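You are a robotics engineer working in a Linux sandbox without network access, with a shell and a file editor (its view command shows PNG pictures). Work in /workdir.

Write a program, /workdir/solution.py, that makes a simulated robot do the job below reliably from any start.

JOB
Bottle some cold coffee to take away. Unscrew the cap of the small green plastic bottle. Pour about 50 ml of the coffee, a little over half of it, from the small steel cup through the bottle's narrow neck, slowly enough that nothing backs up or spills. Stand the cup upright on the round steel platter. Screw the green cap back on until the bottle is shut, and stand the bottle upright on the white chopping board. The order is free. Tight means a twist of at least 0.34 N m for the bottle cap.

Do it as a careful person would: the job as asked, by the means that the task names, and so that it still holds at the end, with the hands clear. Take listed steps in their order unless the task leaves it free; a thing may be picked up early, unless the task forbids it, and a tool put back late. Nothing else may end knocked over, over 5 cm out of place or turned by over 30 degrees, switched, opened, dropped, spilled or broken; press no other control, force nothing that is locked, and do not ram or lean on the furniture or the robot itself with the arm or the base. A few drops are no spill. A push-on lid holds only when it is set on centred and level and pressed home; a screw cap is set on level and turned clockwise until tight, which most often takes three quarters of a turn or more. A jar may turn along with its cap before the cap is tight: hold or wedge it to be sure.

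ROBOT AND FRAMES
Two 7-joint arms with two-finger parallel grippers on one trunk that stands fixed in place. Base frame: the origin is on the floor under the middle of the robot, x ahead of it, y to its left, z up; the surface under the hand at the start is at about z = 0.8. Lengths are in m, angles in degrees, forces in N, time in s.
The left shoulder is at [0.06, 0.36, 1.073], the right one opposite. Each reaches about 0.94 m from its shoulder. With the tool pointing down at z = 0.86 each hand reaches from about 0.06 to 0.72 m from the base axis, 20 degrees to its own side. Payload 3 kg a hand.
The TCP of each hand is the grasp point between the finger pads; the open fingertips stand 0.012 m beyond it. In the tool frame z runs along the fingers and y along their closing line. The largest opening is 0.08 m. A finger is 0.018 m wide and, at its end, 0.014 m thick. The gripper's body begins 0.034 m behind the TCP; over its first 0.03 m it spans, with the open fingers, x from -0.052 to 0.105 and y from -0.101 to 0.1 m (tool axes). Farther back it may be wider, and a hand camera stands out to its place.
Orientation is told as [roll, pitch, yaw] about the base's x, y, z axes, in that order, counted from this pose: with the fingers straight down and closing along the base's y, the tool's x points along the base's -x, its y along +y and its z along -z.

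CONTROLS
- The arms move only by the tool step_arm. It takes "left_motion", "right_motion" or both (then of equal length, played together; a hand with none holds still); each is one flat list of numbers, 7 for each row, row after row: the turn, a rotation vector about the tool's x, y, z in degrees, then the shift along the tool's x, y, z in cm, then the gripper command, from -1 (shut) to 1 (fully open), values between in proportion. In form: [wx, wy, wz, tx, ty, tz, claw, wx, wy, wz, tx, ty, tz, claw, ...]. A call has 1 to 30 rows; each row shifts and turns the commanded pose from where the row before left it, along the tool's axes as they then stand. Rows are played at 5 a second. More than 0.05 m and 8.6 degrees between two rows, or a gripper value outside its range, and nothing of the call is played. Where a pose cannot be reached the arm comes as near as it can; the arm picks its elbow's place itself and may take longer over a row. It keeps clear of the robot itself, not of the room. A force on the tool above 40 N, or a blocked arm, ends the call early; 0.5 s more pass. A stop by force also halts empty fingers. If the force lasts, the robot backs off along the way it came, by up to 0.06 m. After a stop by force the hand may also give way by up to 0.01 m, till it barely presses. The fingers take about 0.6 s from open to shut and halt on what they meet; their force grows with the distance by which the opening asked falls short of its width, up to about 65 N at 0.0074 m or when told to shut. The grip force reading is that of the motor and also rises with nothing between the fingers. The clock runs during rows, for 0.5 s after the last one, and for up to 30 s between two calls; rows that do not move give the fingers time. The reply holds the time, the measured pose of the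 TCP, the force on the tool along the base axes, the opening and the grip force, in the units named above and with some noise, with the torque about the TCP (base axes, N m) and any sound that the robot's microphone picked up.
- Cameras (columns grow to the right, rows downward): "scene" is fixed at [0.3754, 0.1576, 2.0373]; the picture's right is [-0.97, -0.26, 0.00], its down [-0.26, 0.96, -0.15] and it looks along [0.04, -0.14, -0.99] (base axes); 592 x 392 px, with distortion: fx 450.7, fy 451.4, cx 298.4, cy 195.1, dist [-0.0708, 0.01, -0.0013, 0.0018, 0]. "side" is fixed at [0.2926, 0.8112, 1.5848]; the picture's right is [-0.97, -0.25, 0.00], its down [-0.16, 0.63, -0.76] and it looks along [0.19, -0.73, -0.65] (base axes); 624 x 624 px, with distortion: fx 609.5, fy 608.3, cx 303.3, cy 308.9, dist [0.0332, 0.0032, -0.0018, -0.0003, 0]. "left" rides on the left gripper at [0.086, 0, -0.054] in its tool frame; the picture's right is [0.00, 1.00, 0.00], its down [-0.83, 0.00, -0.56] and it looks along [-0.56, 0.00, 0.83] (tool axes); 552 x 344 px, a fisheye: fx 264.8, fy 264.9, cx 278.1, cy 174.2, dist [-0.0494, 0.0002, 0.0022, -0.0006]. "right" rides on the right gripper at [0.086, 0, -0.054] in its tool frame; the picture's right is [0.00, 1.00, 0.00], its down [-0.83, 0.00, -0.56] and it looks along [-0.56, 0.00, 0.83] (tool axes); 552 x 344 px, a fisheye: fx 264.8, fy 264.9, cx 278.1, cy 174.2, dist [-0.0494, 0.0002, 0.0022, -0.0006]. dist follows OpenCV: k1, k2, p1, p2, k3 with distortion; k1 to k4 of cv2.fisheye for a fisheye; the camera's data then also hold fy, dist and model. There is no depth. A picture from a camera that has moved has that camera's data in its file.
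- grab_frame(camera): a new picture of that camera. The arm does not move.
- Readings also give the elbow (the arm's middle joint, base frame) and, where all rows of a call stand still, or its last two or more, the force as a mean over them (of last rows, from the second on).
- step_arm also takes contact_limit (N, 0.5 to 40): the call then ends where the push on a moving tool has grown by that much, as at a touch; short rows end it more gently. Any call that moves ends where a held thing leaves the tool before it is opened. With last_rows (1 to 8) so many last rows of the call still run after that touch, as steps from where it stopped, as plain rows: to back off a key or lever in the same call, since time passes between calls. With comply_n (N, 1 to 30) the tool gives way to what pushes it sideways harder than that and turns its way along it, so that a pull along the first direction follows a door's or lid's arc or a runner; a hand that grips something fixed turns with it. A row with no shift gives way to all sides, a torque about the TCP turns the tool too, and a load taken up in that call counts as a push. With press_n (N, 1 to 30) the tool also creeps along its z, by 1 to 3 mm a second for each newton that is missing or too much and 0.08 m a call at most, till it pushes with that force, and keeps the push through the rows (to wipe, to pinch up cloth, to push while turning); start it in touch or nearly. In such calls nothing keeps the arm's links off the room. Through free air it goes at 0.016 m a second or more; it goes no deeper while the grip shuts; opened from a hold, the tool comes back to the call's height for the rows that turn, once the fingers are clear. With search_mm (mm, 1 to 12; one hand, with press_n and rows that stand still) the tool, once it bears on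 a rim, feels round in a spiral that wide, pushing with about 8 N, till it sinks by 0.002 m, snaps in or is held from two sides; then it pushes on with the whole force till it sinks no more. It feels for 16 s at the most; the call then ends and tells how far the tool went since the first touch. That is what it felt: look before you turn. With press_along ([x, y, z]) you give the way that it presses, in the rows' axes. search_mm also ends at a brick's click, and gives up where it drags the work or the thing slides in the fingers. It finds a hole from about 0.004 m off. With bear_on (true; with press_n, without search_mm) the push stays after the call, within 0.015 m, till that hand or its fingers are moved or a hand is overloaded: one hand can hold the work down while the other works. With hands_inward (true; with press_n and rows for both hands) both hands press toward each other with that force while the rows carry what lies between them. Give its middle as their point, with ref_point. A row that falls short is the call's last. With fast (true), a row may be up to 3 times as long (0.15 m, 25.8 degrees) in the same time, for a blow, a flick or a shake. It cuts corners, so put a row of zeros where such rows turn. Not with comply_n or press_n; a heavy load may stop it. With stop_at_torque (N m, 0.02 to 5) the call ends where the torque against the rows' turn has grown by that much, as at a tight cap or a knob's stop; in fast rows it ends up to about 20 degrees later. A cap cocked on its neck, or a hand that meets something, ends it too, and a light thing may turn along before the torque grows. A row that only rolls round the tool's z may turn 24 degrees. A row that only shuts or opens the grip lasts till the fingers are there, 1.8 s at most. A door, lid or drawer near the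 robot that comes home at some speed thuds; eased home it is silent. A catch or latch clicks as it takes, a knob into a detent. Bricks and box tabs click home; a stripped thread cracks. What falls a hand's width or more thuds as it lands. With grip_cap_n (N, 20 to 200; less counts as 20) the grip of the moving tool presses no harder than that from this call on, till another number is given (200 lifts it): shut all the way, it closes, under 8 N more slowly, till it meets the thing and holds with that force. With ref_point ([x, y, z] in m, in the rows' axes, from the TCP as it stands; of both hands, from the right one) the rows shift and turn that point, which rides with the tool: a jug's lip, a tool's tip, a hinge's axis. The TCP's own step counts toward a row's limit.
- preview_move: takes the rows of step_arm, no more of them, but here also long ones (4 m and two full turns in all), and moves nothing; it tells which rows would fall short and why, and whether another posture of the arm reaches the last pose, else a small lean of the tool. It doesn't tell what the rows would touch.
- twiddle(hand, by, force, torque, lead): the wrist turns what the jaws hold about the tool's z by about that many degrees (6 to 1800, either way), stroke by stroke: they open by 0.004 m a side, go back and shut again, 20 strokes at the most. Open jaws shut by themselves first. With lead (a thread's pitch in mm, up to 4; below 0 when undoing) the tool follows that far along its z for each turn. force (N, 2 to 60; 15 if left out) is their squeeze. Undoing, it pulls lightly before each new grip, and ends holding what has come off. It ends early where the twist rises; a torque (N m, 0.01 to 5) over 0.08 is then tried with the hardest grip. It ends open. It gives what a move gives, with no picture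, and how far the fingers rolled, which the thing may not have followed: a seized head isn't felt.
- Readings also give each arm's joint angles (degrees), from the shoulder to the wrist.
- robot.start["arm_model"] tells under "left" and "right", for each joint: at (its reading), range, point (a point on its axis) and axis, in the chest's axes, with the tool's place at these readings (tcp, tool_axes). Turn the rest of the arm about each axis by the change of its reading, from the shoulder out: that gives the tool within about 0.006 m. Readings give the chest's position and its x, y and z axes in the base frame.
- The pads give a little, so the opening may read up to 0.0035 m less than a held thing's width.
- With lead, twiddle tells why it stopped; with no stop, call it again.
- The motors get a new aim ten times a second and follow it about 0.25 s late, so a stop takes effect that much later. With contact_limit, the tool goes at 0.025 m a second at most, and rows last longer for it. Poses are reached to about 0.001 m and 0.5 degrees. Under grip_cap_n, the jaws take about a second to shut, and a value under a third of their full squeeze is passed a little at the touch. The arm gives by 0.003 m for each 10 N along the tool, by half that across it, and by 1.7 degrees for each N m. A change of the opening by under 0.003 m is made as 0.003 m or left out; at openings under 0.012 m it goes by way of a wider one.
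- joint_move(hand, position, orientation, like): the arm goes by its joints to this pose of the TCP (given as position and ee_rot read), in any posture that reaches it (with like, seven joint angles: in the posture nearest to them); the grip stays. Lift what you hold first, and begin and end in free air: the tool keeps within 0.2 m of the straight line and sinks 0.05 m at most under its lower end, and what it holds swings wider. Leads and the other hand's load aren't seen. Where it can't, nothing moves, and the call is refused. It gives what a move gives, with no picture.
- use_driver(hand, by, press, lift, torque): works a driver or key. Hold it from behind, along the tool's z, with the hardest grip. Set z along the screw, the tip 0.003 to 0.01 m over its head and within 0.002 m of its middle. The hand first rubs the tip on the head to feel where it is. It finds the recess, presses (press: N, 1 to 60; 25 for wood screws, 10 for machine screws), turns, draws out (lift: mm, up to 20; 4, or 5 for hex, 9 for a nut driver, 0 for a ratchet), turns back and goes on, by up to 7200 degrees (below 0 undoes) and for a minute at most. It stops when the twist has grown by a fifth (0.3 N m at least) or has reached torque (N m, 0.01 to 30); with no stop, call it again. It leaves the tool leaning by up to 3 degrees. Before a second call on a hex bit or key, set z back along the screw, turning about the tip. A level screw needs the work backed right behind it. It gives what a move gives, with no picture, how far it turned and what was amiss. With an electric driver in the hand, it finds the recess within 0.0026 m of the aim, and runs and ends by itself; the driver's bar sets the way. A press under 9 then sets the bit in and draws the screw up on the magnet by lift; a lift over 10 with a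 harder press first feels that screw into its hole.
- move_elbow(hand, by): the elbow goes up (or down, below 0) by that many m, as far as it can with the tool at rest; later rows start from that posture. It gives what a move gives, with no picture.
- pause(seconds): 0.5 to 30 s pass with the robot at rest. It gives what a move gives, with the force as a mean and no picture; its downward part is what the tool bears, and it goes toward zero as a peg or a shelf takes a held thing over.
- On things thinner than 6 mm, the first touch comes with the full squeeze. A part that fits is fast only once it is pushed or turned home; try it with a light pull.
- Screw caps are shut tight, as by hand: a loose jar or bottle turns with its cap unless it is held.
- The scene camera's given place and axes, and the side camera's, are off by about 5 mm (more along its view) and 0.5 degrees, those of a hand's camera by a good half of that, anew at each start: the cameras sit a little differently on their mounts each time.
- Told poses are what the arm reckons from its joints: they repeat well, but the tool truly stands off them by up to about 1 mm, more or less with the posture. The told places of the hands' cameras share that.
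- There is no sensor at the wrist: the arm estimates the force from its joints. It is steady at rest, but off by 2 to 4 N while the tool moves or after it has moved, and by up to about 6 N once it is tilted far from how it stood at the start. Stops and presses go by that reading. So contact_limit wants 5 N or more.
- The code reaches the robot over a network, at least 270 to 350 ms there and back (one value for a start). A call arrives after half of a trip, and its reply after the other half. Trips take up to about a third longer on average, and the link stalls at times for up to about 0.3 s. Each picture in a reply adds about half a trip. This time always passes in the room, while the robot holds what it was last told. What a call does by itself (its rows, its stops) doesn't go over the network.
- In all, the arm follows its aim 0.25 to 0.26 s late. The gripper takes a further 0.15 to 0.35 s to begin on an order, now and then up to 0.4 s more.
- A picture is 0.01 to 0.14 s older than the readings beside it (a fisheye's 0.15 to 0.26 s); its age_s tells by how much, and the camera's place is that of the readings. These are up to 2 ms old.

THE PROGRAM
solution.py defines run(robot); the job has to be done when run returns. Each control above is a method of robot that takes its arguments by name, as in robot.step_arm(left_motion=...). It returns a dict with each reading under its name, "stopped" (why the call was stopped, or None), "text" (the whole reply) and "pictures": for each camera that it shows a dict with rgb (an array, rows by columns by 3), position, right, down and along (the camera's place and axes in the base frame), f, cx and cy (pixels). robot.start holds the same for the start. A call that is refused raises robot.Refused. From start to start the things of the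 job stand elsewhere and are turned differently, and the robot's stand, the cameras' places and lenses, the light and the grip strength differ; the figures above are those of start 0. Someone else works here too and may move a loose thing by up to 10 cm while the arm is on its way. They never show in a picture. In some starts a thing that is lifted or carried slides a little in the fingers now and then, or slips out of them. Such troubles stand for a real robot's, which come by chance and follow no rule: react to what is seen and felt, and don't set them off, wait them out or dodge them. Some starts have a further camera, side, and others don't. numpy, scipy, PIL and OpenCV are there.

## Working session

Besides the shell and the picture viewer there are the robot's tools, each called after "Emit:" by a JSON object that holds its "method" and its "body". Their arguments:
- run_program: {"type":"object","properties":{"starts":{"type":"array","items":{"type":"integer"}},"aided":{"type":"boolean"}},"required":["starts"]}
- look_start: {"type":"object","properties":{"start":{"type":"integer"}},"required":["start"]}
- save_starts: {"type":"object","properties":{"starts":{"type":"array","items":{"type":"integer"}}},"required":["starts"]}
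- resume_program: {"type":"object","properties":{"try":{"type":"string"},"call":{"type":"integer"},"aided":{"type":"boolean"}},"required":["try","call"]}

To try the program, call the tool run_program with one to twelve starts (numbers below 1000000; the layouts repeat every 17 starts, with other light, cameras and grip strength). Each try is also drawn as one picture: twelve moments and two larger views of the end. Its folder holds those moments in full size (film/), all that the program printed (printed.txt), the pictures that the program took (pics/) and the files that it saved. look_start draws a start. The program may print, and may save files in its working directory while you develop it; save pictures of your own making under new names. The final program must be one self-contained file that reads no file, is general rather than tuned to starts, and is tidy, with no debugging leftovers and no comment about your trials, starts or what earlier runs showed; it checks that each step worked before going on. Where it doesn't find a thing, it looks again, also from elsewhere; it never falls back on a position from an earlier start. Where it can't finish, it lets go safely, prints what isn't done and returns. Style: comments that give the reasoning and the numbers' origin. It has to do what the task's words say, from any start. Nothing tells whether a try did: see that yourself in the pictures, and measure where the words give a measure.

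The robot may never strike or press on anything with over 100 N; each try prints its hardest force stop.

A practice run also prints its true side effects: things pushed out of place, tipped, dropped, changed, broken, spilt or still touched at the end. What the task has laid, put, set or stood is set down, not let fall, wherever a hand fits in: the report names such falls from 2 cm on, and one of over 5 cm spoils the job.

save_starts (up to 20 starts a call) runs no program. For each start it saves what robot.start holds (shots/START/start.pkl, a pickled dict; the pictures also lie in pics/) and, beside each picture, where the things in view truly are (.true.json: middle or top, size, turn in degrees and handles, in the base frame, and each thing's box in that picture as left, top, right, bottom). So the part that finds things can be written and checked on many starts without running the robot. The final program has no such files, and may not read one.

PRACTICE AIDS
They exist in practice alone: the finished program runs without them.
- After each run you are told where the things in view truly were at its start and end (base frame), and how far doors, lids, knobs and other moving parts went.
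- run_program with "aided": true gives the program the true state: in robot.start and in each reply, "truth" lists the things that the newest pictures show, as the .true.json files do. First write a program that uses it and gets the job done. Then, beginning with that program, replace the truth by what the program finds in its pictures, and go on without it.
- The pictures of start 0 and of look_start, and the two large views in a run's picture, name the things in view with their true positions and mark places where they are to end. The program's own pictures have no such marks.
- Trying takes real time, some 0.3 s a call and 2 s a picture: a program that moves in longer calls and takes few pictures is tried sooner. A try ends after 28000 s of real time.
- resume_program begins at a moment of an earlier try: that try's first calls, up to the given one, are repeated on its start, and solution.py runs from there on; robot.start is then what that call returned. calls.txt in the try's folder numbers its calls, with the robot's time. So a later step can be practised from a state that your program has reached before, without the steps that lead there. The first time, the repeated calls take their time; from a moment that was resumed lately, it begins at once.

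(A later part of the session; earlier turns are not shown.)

Emit:
{"method": "run_program", "body": {"starts": [74,75,76,77,78,79,80,81,82,83,84,85], "aided": true}}

```text
start 74: the program ran to its end; ended at 305 s after 164 calls; force stops 0; side effects: none; picture: runs/046_start74/film.png
truly, at the start (base frame, m): lime juice bottle middle [0.463, 0.167, 0.871], turned 64.0 degrees; steel cup middle [0.541, 0.286, 0.838], turned -56.0 degrees; platter top [0.476, 0.634, 0.804], turned -77.0 degrees; white chopping board top [0.524, -0.262, 0.814], turned 6.0 degrees; salt pot cap middle [0.472, -0.1, 0.965], turned 6.0 degrees; bottle cap middle [0.463, 0.167, 0.938], turned 64.0 degrees; salt pot middle [0.472, -0.1, 0.887], turned 6.0 degrees; slice of bread middle [0.767, -0.237, 1.004]; slice of bread middle [0.769, -0.236, 0.991]; slice of bread middle [0.769, -0.237, 0.979]; left press dial middle [0.661, -0.2, 0.864], turned to 0.0 degrees (shut 0.0, open 240.0); slice of bread middle [0.769, -0.237, 0.966]
truly, at the end (base frame, m): lime juice bottle middle [0.521, -0.269, 0.885], turned -67.0 degrees; steel cup middle [0.481, 0.628, 0.842], turned -7.0 degrees; platter top [0.476, 0.634, 0.804], turned -77.0 degrees; white chopping board top [0.524, -0.262, 0.814], turned 6.0 degrees; bottle cap middle [0.521, -0.269, 0.952], turned 21.0 degrees; salt pot cap middle [0.472, -0.1, 0.965], turned 6.0 degrees; drip tray middle [0.678, -0.304, 0.915], turned 180.0 degrees; left press dial middle [0.661, -0.2, 0.864], turned to 0.0 degrees (shut 0.0, open 240.0); salt pot middle [0.472, -0.1, 0.887], turned 6.0 degrees; slice of bread middle [0.767, -0.237, 1.004]; chopping board middle [0.52, -0.224, 0.807], turned 6.0 degrees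; slice of bread middle [0.769, -0.236, 0.991]; slice of bread middle [0.769, -0.237, 0.979]; slice of bread middle [0.769, -0.237, 0.966]; right press dial middle [0.66, -0.465, 0.864], turned to 0.0 degrees (shut 0.0, open 240.0); left press lid middle [0.867, -0.184, 1.051], turned to 17.5 degrees (shut 0.0, open 42.0)
truly, parts that move: left press dial turns from 0 (shut) to 240 (open) degrees: 0 at the start, 0 to 0 on the way, 0 at the end; right press dial turns from 0 (shut) to 240 (open) degrees: 0 at the start, 0 to 0 on the way, 0 at the end; left press lid turns from 0 (shut) to 42 (open) degrees: 17.5 at the start, 17.5 to 17.5 on the way, 17.5 at the end; right counter drawer slides from 0 (shut) to 380 (open) mm: 0 at the start, 0 to 0 on the way, 0 at the end; left counter drawer slides from 0 (shut) to 380 (open) mm: 0 at the start, 0 to 0 on the way, 0 at the end
Poured about 49 ml.
Shut the cap with about 0.6 N m.
Done.

start 75: the program ran to its end; ended at 294 s after 160 calls; force stops 0; side effects: none; picture: runs/046_start75/film.png
truly, at the start (base frame, m): lime juice bottle middle [0.532, 0.073, 0.871], turned -180.0 degrees; steel cup middle [0.473, 0.251, 0.838], turned 43.0 degrees; platter top [0.438, 0.442, 0.804], turned 94.0 degrees; white chopping board top [0.463, -0.45, 0.814], turned 180.0 degrees; slice of bread middle [0.717, -0.287, 1.004]; slice of bread middle [0.719, -0.286, 0.991]; slice of bread middle [0.719, -0.287, 0.979]; left press lid middle [0.817, -0.234, 1.051], turned to 17.5 degrees (shut 0.0, open 42.0); slice of bread middle [0.719, -0.287, 0.966]; drip tray middle [0.628, -0.354, 0.915], turned 180.0 degrees; left press dial middle [0.611, -0.25, 0.864], turned to 0.0 degrees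 (shut 0.0, open 240.0); bottle cap middle [0.532, 0.073, 0.938], turned -180.0 degrees; steel platter middle [0.438, 0.442, 0.811], turned 94.0 degrees; right press lid middle [0.82, -0.478, 1.058], turned to 20.5 degrees (shut 0.0, open 42.0)
truly, at the end (base frame, m): lime juice bottle middle [0.46, -0.448, 0.885], turned 59.0 degrees; steel cup middle [0.44, 0.435, 0.842], turned 70.0 degrees; platter top [0.438, 0.442, 0.804], turned 94.0 degrees; white chopping board top [0.463, -0.45, 0.814], turned 180.0 degrees; bottle cap middle [0.46, -0.448, 0.952], turned 147.0 degrees; salt pot cap middle [0.499, -0.616, 0.965], turned 180.0 degrees; drip tray middle [0.628, -0.354, 0.915], turned 180.0 degrees; salt pot middle [0.499, -0.616, 0.887], turned 180.0 degrees; chopping board middle [0.463, -0.488, 0.807], turned 180.0 degrees; right press dial middle [0.61, -0.515, 0.864], turned to 0.0 degrees (shut 0.0, open 240.0); slice of bread middle [0.717, -0.287, 1.004]; slice of bread middle [0.719, -0.286, 0.991]; slice of bread middle [0.719, -0.287, 0.979]; left press dial middle [0.611, -0.25, 0.864], turned to 0.0 degrees (shut 0.0, open 240.0); slice of bread middle [0.719, -0.287, 0.966]; right press lid middle [0.82, -0.478, 1.058], turned to 20.5 degrees (shut 0.0, open 42.0)
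truly, parts that move: left press lid turns from 0 (shut) to 42 (open) degrees: 17.5 at the start, 17.5 to 17.5 on the way, 17.5 at the end; left press dial turns from 0 (shut) to 240 (open) degrees: 0 at the start, 0 to 0 on the way, 0 at the end; right press lid turns from 0 (shut) to 42 (open) degrees: 20.5 at the start, 20.5 to 20.5 on the way, 20.5 at the end; right press dial turns from 0 (shut) to 240 (open) degrees: 0 at the start, 0 to 0 on the way, 0 at the end; right counter drawer slides from 0 (shut) to 380 (open) mm: 0 at the start, 0 to 0 on the way, 0 at the end
Poured about 51 ml.
Shut the cap with about 0.5 N m.
Done.

start 76: the program ran to its end; ended at 278 s after 154 calls; force stops 0; side effects: none; picture: runs/046_start76/film.png
truly, at the start (base frame, m): lime juice bottle middle [0.436, 0.049, 0.871], turned 140.0 degrees; steel cup middle [0.481, 0.284, 0.838], turned 87.0 degrees; platter top [0.51, 0.52, 0.804], turned 180.0 degrees; white chopping board top [0.513, -0.4, 0.814], turned 180.0 degrees; bottle cap middle [0.436, 0.049, 0.938], turned 140.0 degrees; slice of bread middle [0.767, -0.237, 1.004]; slice of bread middle [0.769, -0.236, 0.991]; slice of bread middle [0.769, -0.237, 0.979]; slice of bread middle [0.769, -0.237, 0.966]; left press dial middle [0.661, -0.2, 0.864], turned to 0.0 degrees (shut 0.0, open 240.0); left press lid middle [0.867, -0.184, 1.051], turned to 17.5 degrees (shut 0.0, open 42.0); drip tray middle [0.678, -0.304, 0.915], turned 180.0 degrees; slice of bread middle [0.711, 0.071, 0.81]
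truly, at the end (base frame, m): lime juice bottle middle [0.508, -0.394, 0.885], turned 13.0 degrees; steel cup middle [0.512, 0.52, 0.842], turned 117.0 degrees; platter top [0.51, 0.52, 0.804], turned 180.0 degrees; white chopping board top [0.513, -0.4, 0.814], turned 180.0 degrees; bottle cap middle [0.508, -0.394, 0.952], turned 106.0 degrees; salt pot cap middle [0.549, -0.566, 0.965], turned 180.0 degrees; drip tray middle [0.678, -0.304, 0.915], turned 180.0 degrees; salt pot middle [0.549, -0.566, 0.887], turned 180.0 degrees; chopping board middle [0.513, -0.438, 0.807], turned 180.0 degrees; right press dial middle [0.66, -0.465, 0.864], turned to 0.0 degrees (shut 0.0, open 240.0); slice of bread middle [0.767, -0.237, 1.004]; slice of bread middle [0.769, -0.236, 0.991]; left press dial middle [0.661, -0.2, 0.864], turned to 0.0 degrees (shut 0.0, open 240.0); slice of bread middle [0.769, -0.237, 0.979]; slice of bread middle [0.769, -0.237, 0.966]; right press lid middle [0.87, -0.428, 1.058], turned to 20.5 degrees (shut 0.0, open 42.0)
truly, parts that move: left press dial turns from 0 (shut) to 240 (open) degrees: 0 at the start, 0 to 0 on the way, 0 at the end; left press lid turns from 0 (shut) to 42 (open) degrees: 17.5 at the start, 17.5 to 17.5 on the way, 17.5 at the end; right press dial turns from 0 (shut) to 240 (open) degrees: 0 at the start, 0 to 0 on the way, 0 at the end; right press lid turns from 0 (shut) to 42 (open) degrees: 20.5 at the start, 20.5 to 20.5 on the way, 20.5 at the end; right counter drawer slides from 0 (shut) to 380 (open) mm: 0 at the start, 0 to 0 on the way, 0 at the end; left counter drawer slides from 0 (shut) to 380 (open) mm: 0 at the start, 0 to 0 on the way, 0 at the end
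Poured about 49 ml.
Shut the cap with about 0.6 N m.
Done.

start 77: the program ran to its end; ended at 283 s after 156 calls; force stops 0; side effects: none; picture: runs/046_start77/film.png
truly, at the start (base frame, m): lime juice bottle middle [0.461, 0.045, 0.871], turned 44.0 degrees; steel cup middle [0.564, 0.173, 0.838], turned -123.0 degrees; platter top [0.51, 0.42, 0.804], turned 180.0 degrees; white chopping board top [0.519, -0.44, 0.814], turned -7.0 degrees; salt pot cap middle [0.503, -0.271, 0.965], turned -7.0 degrees; slice of bread middle [0.767, -0.337, 1.004]; bottle cap middle [0.461, 0.045, 0.938], turned 44.0 degrees; slice of bread middle [0.769, -0.336, 0.991]; salt pot middle [0.503, -0.271, 0.887], turned -7.0 degrees; slice of bread middle [0.769, -0.337, 0.979]; steel platter middle [0.51, 0.42, 0.811], turned 180.0 degrees; left press lid middle [0.867, -0.284, 1.051], turned to 17.5 degrees (shut 0.0, open 42.0); slice of bread middle [0.769, -0.337, 0.966]; left press dial middle [0.66, -0.3, 0.864], turned to 0.0 degrees (shut 0.0, open 240.0); drip tray middle [0.678, -0.404, 0.915], turned 180.0 degrees
truly, at the end (base frame, m): lime juice bottle middle [0.515, -0.45, 0.885], turned -81.0 degrees; steel cup middle [0.513, 0.416, 0.842], turned -94.0 degrees; platter top [0.51, 0.42, 0.804], turned 180.0 degrees; white chopping board top [0.519, -0.44, 0.814], turned -7.0 degrees; bottle cap middle [0.515, -0.45, 0.952], turned 11.0 degrees; salt pot cap middle [0.503, -0.271, 0.965], turned -7.0 degrees; drip tray middle [0.678, -0.404, 0.915], turned 180.0 degrees; salt pot middle [0.503, -0.271, 0.887], turned -7.0 degrees; chopping board middle [0.524, -0.402, 0.807], turned -7.0 degrees; right press dial middle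 [0.66, -0.565, 0.864], turned to 0.0 degrees (shut 0.0, open 240.0); slice of bread middle [0.767, -0.337, 1.004]; left press dial middle [0.66, -0.3, 0.864], turned to 0.0 degrees (shut 0.0, open 240.0); slice of bread middle [0.769, -0.336, 0.991]; slice of bread middle [0.769, -0.337, 0.979]; slice of bread middle [0.769, -0.337, 0.966]; right press lid middle [0.87, -0.528, 1.058], turned to 20.5 degrees (shut 0.0, open 42.0)
truly, parts that move: left press lid turns from 0 (shut) to 42 (open) degrees: 17.5 at the start, 17.5 to 17.5 on the way, 17.5 at the end; left press dial turns from 0 (shut) to 240 (open) degrees: 0 at the start, 0 to 0 on the way, 0 at the end; right counter drawer slides from 0 (shut) to 380 (open) mm: 0 at the start, 0 to 0 on the way, 0 at the end; right press dial turns from 0 (shut) to 240 (open) degrees: 0 at the start, 0 to 0 on the way, 0 at the end; left counter drawer slides from 0 (shut) to 380 (open) mm: 0 at the start, 0 to 0 on the way, 0 at the end; right press lid turns from 0 (shut) to 42 (open) degrees: 20.5 at the start, 20.5 to 20.5 on the way, 20.5 at the end
Poured about 51 ml.
Shut the cap with about 0.6 N m.
Done.

start 78: the program ran to its end; ended at 289 s after 154 calls; force stops 0; side effects: none; picture: runs/046_start78/film.png
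truly, at the start (base frame, m): lime juice bottle middle [0.547, -0.088, 0.871], turned -176.0 degrees; steel cup middle [0.471, 0.122, 0.838], turned -25.0 degrees; platter top [0.44, 0.303, 0.804], turned 7.0 degrees; white chopping board top [0.487, -0.419, 0.814], turned 179.0 degrees; slice of bread middle [0.717, -0.386, 1.004]; slice of bread middle [0.719, -0.386, 0.991]; slice of bread middle [0.719, -0.387, 0.979]; bottle cap middle [0.547, -0.088, 0.938], turned -176.0 degrees; slice of bread middle [0.719, -0.386, 0.966]; left press lid middle [0.817, -0.333, 1.051], turned to 17.5 degrees (shut 0.0, open 42.0); drip tray middle [0.628, -0.454, 0.915], turned -180.0 degrees; left press dial middle [0.611, -0.35, 0.864], turned to 0.0 degrees (shut 0.0, open 240.0); steel platter middle [0.44, 0.303, 0.811], turned 7.0 degrees; salt pot cap middle [0.52, -0.585, 0.965], turned 179.0 degrees; slice of cheese middle [0.7, 0.225, 0.811]; slice of cheese middle [0.7, 0.225, 0.808]
truly, at the end (base frame, m): lime juice bottle middle [0.484, -0.415, 0.885], turned 79.0 degrees; steel cup middle [0.44, 0.304, 0.842], turned -4.0 degrees; platter top [0.44, 0.303, 0.804], turned 7.0 degrees; white chopping board top [0.487, -0.419, 0.814], turned 179.0 degrees; bottle cap middle [0.484, -0.415, 0.952], turned 168.0 degrees; salt pot cap middle [0.52, -0.585, 0.965], turned 179.0 degrees; drip tray middle [0.628, -0.454, 0.915], turned -180.0 degrees; left press dial middle [0.611, -0.35, 0.864], turned to 0.0 degrees (shut 0.0, open 240.0); slice of bread middle [0.717, -0.386, 1.004]; slice of bread middle [0.719, -0.386, 0.991]; slice of bread middle [0.719, -0.387, 0.979]; salt pot middle [0.52, -0.585, 0.887], turned 179.0 degrees; chopping board middle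 [0.486, -0.457, 0.807], turned 179.0 degrees; slice of bread middle [0.719, -0.386, 0.966]; right press dial middle [0.611, -0.615, 0.864], turned to 0.0 degrees (shut 0.0, open 240.0); left press lid middle [0.817, -0.333, 1.051], turned to 17.5 degrees (shut 0.0, open 42.0)
truly, parts that move: left press lid turns from 0 (shut) to 42 (open) degrees: 17.5 at the start, 17.5 to 17.5 on the way, 17.5 at the end; left press dial turns from 0 (shut) to 240 (open) degrees: 0 at the start, 0 to 0 on the way, 0 at the end; right press dial turns from 0 (shut) to 240 (open) degrees: 0 at the start, 0 to 0 on the way, 0 at the end; right press lid turns from 0 (shut) to 42 (open) degrees: 20.5 at the start, 20.5 to 20.5 on the way, 20.5 at the end; right counter drawer slides from 0 (shut) to 380 (open) mm: 0 at the start, 0 to 0 on the way, 0 at the end
Poured about 52 ml.
Shut the cap with about 0.6 N m.
Done.

start 79: the program ran to its end; ended at 293 s after 160 calls; force stops 0; side effects: none; picture: runs/046_start79/film.png
truly, at the start (base frame, m): lime juice bottle middle [0.409, 0.142, 0.871], turned 91.0 degrees; steel cup middle [0.433, 0.362, 0.838], turned 156.0 degrees; platter top [0.458, 0.63, 0.804], turned -94.0 degrees; white chopping board top [0.463, -0.35, 0.814], turned 180.0 degrees; bottle cap middle [0.409, 0.142, 0.938], turned 91.0 degrees; slice of bread middle [0.717, -0.187, 1.004]; slice of bread middle [0.719, -0.186, 0.991]; slice of bread middle [0.719, -0.187, 0.979]; slice of bread middle [0.719, -0.187, 0.966]; left press lid middle [0.817, -0.134, 1.051], turned to 17.5 degrees (shut 0.0, open 42.0); left press dial middle [0.611, -0.15, 0.864], turned to 0.0 degrees (shut 0.0, open 240.0); drip tray middle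 [0.628, -0.254, 0.915], turned 180.0 degrees; slice of bread middle [0.661, 0.121, 0.81]; steel platter middle [0.458, 0.63, 0.811], turned -94.0 degrees
truly, at the end (base frame, m): lime juice bottle middle [0.46, -0.343, 0.885], turned -40.0 degrees; steel cup middle [0.464, 0.628, 0.842], turned -171.0 degrees; platter top [0.458, 0.63, 0.804], turned -94.0 degrees; white chopping board top [0.463, -0.35, 0.814], turned 180.0 degrees; bottle cap middle [0.46, -0.343, 0.952], turned 49.0 degrees; salt pot cap middle [0.499, -0.516, 0.965], turned 180.0 degrees; drip tray middle [0.628, -0.254, 0.915], turned 180.0 degrees; salt pot middle [0.499, -0.516, 0.887], turned 180.0 degrees; chopping board middle [0.463, -0.388, 0.807], turned 180.0 degrees; right press dial middle [0.61, -0.415, 0.864], turned to 0.0 degrees (shut 0.0, open 240.0); slice of bread middle [0.717, -0.187, 1.004]; slice of bread middle [0.719, -0.186, 0.991]; slice of bread middle [0.719, -0.187, 0.979]; left press dial middle [0.611, -0.15, 0.864], turned to 0.0 degrees (shut 0.0, open 240.0); slice of bread middle [0.719, -0.187, 0.966]; right press lid middle [0.82, -0.378, 1.058], turned to 20.5 degrees (shut 0.0, open 42.0)
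truly, parts that move: left press lid turns from 0 (shut) to 42 (open) degrees: 17.5 at the start, 17.5 to 17.5 on the way, 17.5 at the end; left press dial turns from 0 (shut) to 240 (open) degrees: 0 at the start, 0 to 0 on the way, 0 at the end; right press dial turns from 0 (shut) to 240 (open) degrees: 0 at the start, 0 to 0 on the way, 0 at the end; right press lid turns from 0 (shut) to 42 (open) degrees: 20.5 at the start, 20.5 to 20.5 on the way, 20.5 at the end; right counter drawer slides from 0 (shut) to 380 (open) mm: 0 at the start, 0 to 0 on the way, 0 at the end; left counter drawer slides from 0 (shut) to 380 (open) mm: 0 at the start, 0 to 0 on the way, 0 at the end
Poured about 50 ml.
Shut the cap with about 0.6 N m.
Done.

start 80: the program ran to its end; ended at 285 s after 161 calls; force stops 0; side effects: none; picture: runs/046_start80/film.png
truly, at the start (base frame, m): lime juice bottle middle [0.313, 0.053, 0.871], turned 22.0 degrees; steel cup middle [0.387, 0.329, 0.838], turned 64.0 degrees; platter top [0.41, 0.52, 0.804], turned 180.0 degrees; white chopping board top [0.413, -0.4, 0.814], turned -180.0 degrees; bottle cap middle [0.313, 0.053, 0.938], turned 22.0 degrees; slice of bread middle [0.667, -0.236, 1.004]; slice of bread middle [0.669, -0.236, 0.991]; left press lid middle [0.767, -0.183, 1.051], turned to 17.5 degrees (shut 0.0, open 42.0); slice of bread middle [0.669, -0.237, 0.979]; slice of bread middle [0.669, -0.236, 0.966]; left press dial middle [0.561, -0.2, 0.864], turned to 0.0 degrees (shut 0.0, open 240.0); drip tray middle [0.578, -0.304, 0.915], turned -180.0 degrees; slice of bread middle [0.611, 0.072, 0.81]
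truly, at the end (base frame, m): lime juice bottle middle [0.415, -0.392, 0.885], turned -115.0 degrees; steel cup middle [0.412, 0.519, 0.842], turned 102.0 degrees; platter top [0.41, 0.52, 0.804], turned -180.0 degrees; white chopping board top [0.413, -0.4, 0.814], turned 180.0 degrees; bottle cap middle [0.415, -0.392, 0.952], turned -22.0 degrees; salt pot cap middle [0.449, -0.566, 0.965], turned 180.0 degrees; drip tray middle [0.578, -0.304, 0.915], turned -180.0 degrees; salt pot middle [0.449, -0.566, 0.887], turned 180.0 degrees; right press dial middle [0.561, -0.465, 0.864], turned to 0.0 degrees (shut 0.0, open 240.0); chopping board middle [0.413, -0.438, 0.807], turned 180.0 degrees; slice of bread middle [0.667, -0.236, 1.004]; slice of bread middle [0.669, -0.236, 0.991]; slice of bread middle [0.669, -0.237, 0.979]; left press dial middle [0.561, -0.2, 0.864], turned to 0.0 degrees (shut 0.0, open 240.0); slice of bread middle [0.669, -0.236, 0.966]; right press lid middle [0.77, -0.427, 1.058], turned to 20.5 degrees (shut 0.0, open 42.0)
truly, parts that move: left press lid turns from 0 (shut) to 42 (open) degrees: 17.5 at the start, 17.5 to 17.5 on the way, 17.5 at the end; left press dial turns from 0 (shut) to 240 (open) degrees: 0 at the start, 0 to 0 on the way, 0 at the end; right press dial turns from 0 (shut) to 240 (open) degrees: 0 at the start, 0 to 0 on the way, 0 at the end; right press lid turns from 0 (shut) to 42 (open) degrees: 20.5 at the start, 20.5 to 20.5 on the way, 20.5 at the end; right counter drawer slides from 0 (shut) to 380 (open) mm: 0 at the start, 0 to 0 on the way, 0 at the end; left counter drawer slides from 0 (shut) to 380 (open) mm: 0 at the start, 0 to 0 on the way, 0 at the end
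Poured about 51 ml.
Shut the cap with about 0.6 N m.
Done.

start 81: the program ran to its end; ended at 181 s after 104 calls; force stops 1, the hardest at 40 N; side effects: pick cup tipped; spilled 61 ml or g; pick cup was dropped, not set down; something was spilt; picture: runs/046_start81/film.png
truly, at the start (base frame, m): lime juice bottle middle [0.414, 0.27, 0.871], turned 9.0 degrees; steel cup middle [0.509, 0.328, 0.838], turned 96.0 degrees; platter top [0.44, 0.701, 0.804], turned -85.0 degrees; white chopping board top [0.442, -0.319, 0.814], turned -174.0 degrees; bottle cap middle [0.414, 0.27, 0.938], turned 9.0 degrees; slice of bread middle [0.717, -0.186, 1.004]; slice of bread middle [0.719, -0.186, 0.991]; slice of bread middle [0.719, -0.187, 0.979]; slice of bread middle [0.719, -0.186, 0.966]; left press dial middle [0.611, -0.15, 0.864], turned to 0.0 degrees (shut 0.0, open 240.0); left press lid middle [0.817, -0.133, 1.051], turned to 17.5 degrees (shut 0.0, open 42.0); drip tray middle [0.628, -0.254, 0.915], turned -180.0 degrees; slice of bread middle [0.661, 0.122, 0.81]
truly, at the end (base frame, m): lime juice bottle middle [0.462, 0.112, 0.871], turned -17.0 degrees; steel cup middle [0.576, 0.348, 0.827], turned 105.0 degrees; platter top [0.44, 0.701, 0.804], turned -85.0 degrees; white chopping board top [0.442, -0.319, 0.814], turned -174.0 degrees; salt pot cap middle [0.495, -0.481, 0.965], turned -174.0 degrees; bottle cap middle [0.438, -0.316, 0.822], turned 122.0 degrees; drip tray middle [0.628, -0.254, 0.915], turned -180.0 degrees; salt pot middle [0.495, -0.481, 0.887], turned -174.0 degrees; chopping board middle [0.446, -0.357, 0.807], turned -174.0 degrees; right press dial middle [0.611, -0.415, 0.864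], turned to 0.0 degrees (shut 0.0, open 240.0); left press dial middle [0.611, -0.15, 0.864], turned to 0.0 degrees (shut 0.0, open 240.0); slice of bread middle [0.717, -0.186, 1.004]; slice of bread middle [0.719, -0.186, 0.991]; slice of bread middle [0.719, -0.187, 0.979]; slice of bread middle [0.719, -0.186, 0.966]; right press lid middle [0.82, -0.377, 1.058], turned to 20.5 degrees (shut 0.0, open 42.0)
truly, parts that move: left press dial turns from 0 (shut) to 240 (open) degrees: 0 at the start, 0 to 0 on the way, 0 at the end; left press lid turns from 0 (shut) to 42 (open) degrees: 17.5 at the start, 17.5 to 17.5 on the way, 17.5 at the end; right press dial turns from 0 (shut) to 240 (open) degrees: 0 at the start, 0 to 0 on the way, 0 at the end; right press lid turns from 0 (shut) to 42 (open) degrees: 20.5 at the start, 20.5 to 20.5 on the way, 20.5 at the end; right counter drawer slides from 0 (shut) to 380 (open) mm: 0 at the start, 0 to 0 on the way, 0 at the end
Trying to pour the coffee: the left arm stopped: stopped in row 8 (left hand): the held thing left the tool; the commanded pose is now the measured one
Trying to pour the coffee: no sight of the cup
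Trying to pour the coffee: no sight of the cup
Not done: pour the coffee; stand the cup on the platter; find the board again; screw the cap on; stand the bottle on the board.

start 82: the program ran to its end; ended at 277 s after 154 calls; force stops 0; side effects: none; picture: runs/046_start82/film.png
truly, at the start (base frame, m): lime juice bottle middle [0.404, -0.02, 0.871], turned 39.0 degrees; steel cup middle [0.491, 0.152, 0.838], turned -83.0 degrees; platter top [0.386, 0.48, 0.804], turned 171.0 degrees; white chopping board top [0.408, -0.451, 0.814], turned 172.0 degrees; left press lid middle [0.767, -0.334, 1.051], turned to 17.5 degrees (shut 0.0, open 42.0); slice of bread middle [0.667, -0.387, 1.004]; slice of bread middle [0.669, -0.386, 0.991]; slice of bread middle [0.669, -0.387, 0.979]; slice of bread middle [0.669, -0.387, 0.966]; drip tray middle [0.578, -0.454, 0.915], turned 180.0 degrees; left press dial middle [0.56, -0.35, 0.864], turned to 0.0 degrees (shut 0.0, open 240.0); bottle cap middle [0.404, -0.02, 0.938], turned 39.0 degrees; slice of cheese middle [0.65, 0.225, 0.811]; right press lid middle [0.77, -0.578, 1.058], turned to 20.5 degrees (shut 0.0, open 42.0); slice of cheese middle [0.65, 0.225, 0.808]; side plate middle [0.65, 0.225, 0.81], turned 180.0 degrees
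truly, at the end (base frame, m): lime juice bottle middle [0.407, -0.437, 0.885], turned -91.0 degrees; steel cup middle [0.389, 0.479, 0.842], turned -37.0 degrees; platter top [0.386, 0.48, 0.804], turned 171.0 degrees; white chopping board top [0.408, -0.451, 0.814], turned 172.0 degrees; bottle cap middle [0.407, -0.437, 0.952], turned 10.0 degrees; salt pot cap middle [0.42, -0.62, 0.965], turned 172.0 degrees; drip tray middle [0.578, -0.454, 0.915], turned 180.0 degrees; salt pot middle [0.42, -0.62, 0.887], turned 172.0 degrees; chopping board middle [0.403, -0.488, 0.807], turned 172.0 degrees; left press dial middle [0.56, -0.35, 0.864], turned to 0.0 degrees (shut 0.0, open 240.0); slice of bread middle [0.667, -0.387, 1.004]; slice of bread middle [0.669, -0.386, 0.991]; slice of bread middle [0.669, -0.387, 0.979]; slice of bread middle [0.669, -0.387, 0.966]; right press dial middle [0.56, -0.615, 0.864], turned to 0.0 degrees (shut 0.0, open 240.0); left press lid middle [0.767, -0.334, 1.051], turned to 17.5 degrees (shut 0.0, open 42.0)
truly, parts that move: left press lid turns from 0 (shut) to 42 (open) degrees: 17.5 at the start, 17.5 to 17.5 on the way, 17.5 at the end; left press dial turns from 0 (shut) to 240 (open) degrees: 0 at the start, 0 to 0 on the way, 0 at the end; right press lid turns from 0 (shut) to 42 (open) degrees: 20.5 at the start, 20.5 to 20.5 on the way, 20.5 at the end; right counter drawer slides from 0 (shut) to 380 (open) mm: 0 at the start, 0 to 0 on the way, 0 at the end; right press dial turns from 0 (shut) to 240 (open) degrees: 0 at the start, 0 to 0 on the way, 0 at the end; left counter drawer slides from 0 (shut) to 380 (open) mm: 0 at the start, 0 to 0 on the way, 0 at the end
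Poured about 52 ml.
Shut the cap with about 0.5 N m.
Done.

start 83: the program ran to its end; ended at 323 s after 174 calls; force stops 0; side effects: none; picture: runs/046_start83/film.png
truly, at the start (base frame, m): lime juice bottle middle [0.543, -0.031, 0.871], turned 75.0 degrees; steel cup middle [0.521, 0.251, 0.838], turned -46.0 degrees; platter top [0.455, 0.604, 0.804], turned 0.0 degrees; white chopping board top [0.445, -0.424, 0.814], turned -174.0 degrees; slice of bread middle [0.717, -0.287, 1.004]; slice of bread middle [0.719, -0.286, 0.991]; slice of bread middle [0.719, -0.287, 0.979]; slice of bread middle [0.719, -0.287, 0.966]; bottle cap middle [0.543, -0.031, 0.938], turned 75.0 degrees; left press lid middle [0.817, -0.234, 1.051], turned to 17.5 degrees (shut 0.0, open 42.0); drip tray middle [0.628, -0.354, 0.915], turned 180.0 degrees; left press dial middle [0.611, -0.25, 0.864], turned to 0.0 degrees (shut 0.0, open 240.0); right press lid middle [0.82, -0.478, 1.058], turned to 20.5 degrees (shut 0.0, open 42.0)
truly, at the end (base frame, m): lime juice bottle middle [0.442, -0.419, 0.885], turned -69.0 degrees; steel cup middle [0.459, 0.604, 0.842], turned -7.0 degrees; platter top [0.455, 0.604, 0.804], turned 0.0 degrees; white chopping board top [0.445, -0.424, 0.814], turned -174.0 degrees; bottle cap middle [0.442, -0.419, 0.952], turned 34.0 degrees; salt pot cap middle [0.497, -0.586, 0.965], turned -174.0 degrees; drip tray middle [0.628, -0.354, 0.915], turned 180.0 degrees; salt pot middle [0.497, -0.586, 0.887], turned -174.0 degrees; chopping board middle [0.449, -0.462, 0.807], turned -174.0 degrees; right press dial middle [0.61, -0.515, 0.864], turned to 0.0 degrees (shut 0.0, open 240.0); left press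 dial middle [0.611, -0.25, 0.864], turned to 0.0 degrees (shut 0.0, open 240.0); slice of bread middle [0.717, -0.287, 1.004]; slice of bread middle [0.719, -0.286, 0.991]; slice of bread middle [0.719, -0.287, 0.979]; slice of bread middle [0.719, -0.287, 0.966]; slice of bread middle [0.661, 0.021, 0.81]
truly, parts that move: left press lid turns from 0 (shut) to 42 (open) degrees: 17.5 at the start, 17.5 to 17.5 on the way, 17.5 at the end; left press dial turns from 0 (shut) to 240 (open) degrees: 0 at the start, 0 to 0 on the way, 0 at the end; right press lid turns from 0 (shut) to 42 (open) degrees: 20.5 at the start, 20.5 to 20.5 on the way, 20.5 at the end; right press dial turns from 0 (shut) to 240 (open) degrees: 0 at the start, 0 to 0 on the way, 0 at the end; right counter drawer slides from 0 (shut) to 380 (open) mm: 0 at the start, 0 to 0 on the way, 0 at the end; left counter drawer slides from 0 (shut) to 380 (open) mm: 0 at the start, 0 to 0 on the way, 0 at the end
Poured about 51 ml.
Shut the cap with about 0.6 N m.
Trying to stand the bottle on the board: the right arm stopped: stopped in row 10 (right hand): the held thing left the tool; the commanded pose is now the measured one
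Done.

start 84: the program ran to its end; ended at 281 s after 155 calls; force stops 0; side effects: none; picture: runs/046_start84/film.png
truly, at the start (base frame, m): lime juice bottle middle [0.583, -0.044, 0.871], turned -176.0 degrees; steel cup middle [0.55, 0.215, 0.838], turned 45.0 degrees; platter top [0.465, 0.565, 0.804], turned 88.0 degrees; white chopping board top [0.513, -0.5, 0.814], turned 180.0 degrees; slice of bread middle [0.767, -0.337, 1.004]; slice of bread middle [0.769, -0.336, 0.991]; left press lid middle [0.867, -0.284, 1.051], turned to 17.5 degrees (shut 0.0, open 42.0); slice of bread middle [0.769, -0.337, 0.979]; slice of bread middle [0.769, -0.337, 0.966]; bottle cap middle [0.583, -0.044, 0.938], turned -176.0 degrees; drip tray middle [0.678, -0.404, 0.915], turned 180.0 degrees; left press dial middle [0.66, -0.3, 0.864], turned to 0.0 degrees (shut 0.0, open 240.0); spice jar middle [0.95, 0.35, 1.5], turned -86.0 degrees; spice jar middle [0.95, 0.275, 1.5], turned -92.0 degrees; right press lid middle [0.87, -0.528, 1.058], turned to 20.5 degrees (shut 0.0, open 42.0); lid middle [1.0, 0.35, 1.067], turned -85.0 degrees
truly, at the end (base frame, m): lime juice bottle middle [0.508, -0.489, 0.885], turned 75.0 degrees; steel cup middle [0.469, 0.563, 0.842], turned 90.0 degrees; platter top [0.465, 0.565, 0.804], turned 88.0 degrees; white chopping board top [0.513, -0.5, 0.814], turned 180.0 degrees; bottle cap middle [0.508, -0.489, 0.952], turned 166.0 degrees; salt pot cap middle [0.549, -0.666, 0.965], turned 180.0 degrees; drip tray middle [0.678, -0.404, 0.915], turned 180.0 degrees; salt pot middle [0.549, -0.666, 0.887], turned 180.0 degrees; chopping board middle [0.513, -0.538, 0.807], turned 180.0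 degrees; right press dial middle [0.66, -0.565, 0.864], turned to 0.0 degrees (shut 0.0, open 240.0); slice of bread middle [0.767, -0.337, 1.004]; slice of bread middle [0.769, -0.336, 0.991]; left press dial middle [0.66, -0.3, 0.864], turned to 0.0 degrees (shut 0.0, open 240.0); slice of bread middle [0.769, -0.337, 0.979]; slice of bread middle [0.769, -0.337, 0.966]; slice of bread middle [0.711, -0.029, 0.81]
truly, parts that move: left press lid turns from 0 (shut) to 42 (open) degrees: 17.5 at the start, 17.5 to 17.5 on the way, 17.5 at the end; left press dial turns from 0 (shut) to 240 (open) degrees: 0 at the start, 0 to 0 on the way, 0 at the end; right press lid turns from 0 (shut) to 42 (open) degrees: 20.5 at the start, 20.5 to 20.5 on the way, 20.5 at the end; right press dial turns from 0 (shut) to 240 (open) degrees: 0 at the start, 0 to 0 on the way, 0 at the end; right counter drawer slides from 0 (shut) to 380 (open) mm: 0 at the start, 0 to 0 on the way, 0 at the end; left counter drawer slides from 0 (shut) to 380 (open) mm: 0 at the start, 0 to 0 on the way, 0 at the end
Poured about 49 ml.
Shut the cap with about 0.7 N m.
Done.

start 85: the program ran to its end; ended at 281 s after 154 calls; force stops 0; side effects: none; picture: runs/046_start85/film.png
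truly, at the start (base frame, m): lime juice bottle middle [0.523, -0.014, 0.871], turned -157.0 degrees; steel cup middle [0.478, 0.149, 0.838], turned -26.0 degrees; platter top [0.507, 0.396, 0.804], turned 95.0 degrees; white chopping board top [0.553, -0.356, 0.814], turned -173.0 degrees; bottle cap middle [0.523, -0.014, 0.938], turned -157.0 degrees
truly, at the end (base frame, m): lime juice bottle middle [0.55, -0.351, 0.885], turned 82.0 degrees; steel cup middle [0.508, 0.388, 0.842], turned 6.0 degrees; platter top [0.507, 0.396, 0.804], turned 95.0 degrees; white chopping board top [0.553, -0.356, 0.814], turned -173.0 degrees; bottle cap middle [0.55, -0.351, 0.952], turned 179.0 degrees; salt pot cap middle [0.61, -0.516, 0.965], turned -173.0 degrees; drip tray middle [0.678, -0.454, 0.915], turned -180.0 degrees; left press dial middle [0.661, -0.35, 0.864], turned to 0.0 degrees (shut 0.0, open 240.0); slice of bread middle [0.767, -0.386, 1.004]; slice of bread middle [0.769, -0.386, 0.991]; slice of bread middle [0.769, -0.387, 0.979]; slice of bread middle [0.769, -0.386, 0.966]; salt pot middle [0.61, -0.516, 0.887], turned -173.0 degrees; chopping board middle [0.558, -0.394, 0.807], turned -173.0 degrees; left press lid middle [0.867, -0.333, 1.051], turned to 17.5 degrees (shut 0.0, open 42.0); right press dial middle [0.661, -0.615, 0.864], turned to 0.0 degrees (shut 0.0, open 240.0)
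truly, parts that move: left press dial turns from 0 (shut) to 240 (open) degrees: 0 at the start, 0 to 0 on the way, 0 at the end; left press lid turns from 0 (shut) to 42 (open) degrees: 17.5 at the start, 17.5 to 17.5 on the way, 17.5 at the end; right counter drawer slides from 0 (shut) to 380 (open) mm: 0 at the start, 0 to 0 on the way, 0 at the end; right press dial turns from 0 (shut) to 240 (open) degrees: 0 at the start, 0 to 0 on the way, 0 at the end; left counter drawer slides from 0 (shut) to 380 (open) mm: 0 at the start, 0 to 0 on the way, 0 at the end
Poured about 52 ml.
Shut the cap with about 0.6 N m.
Done.
```

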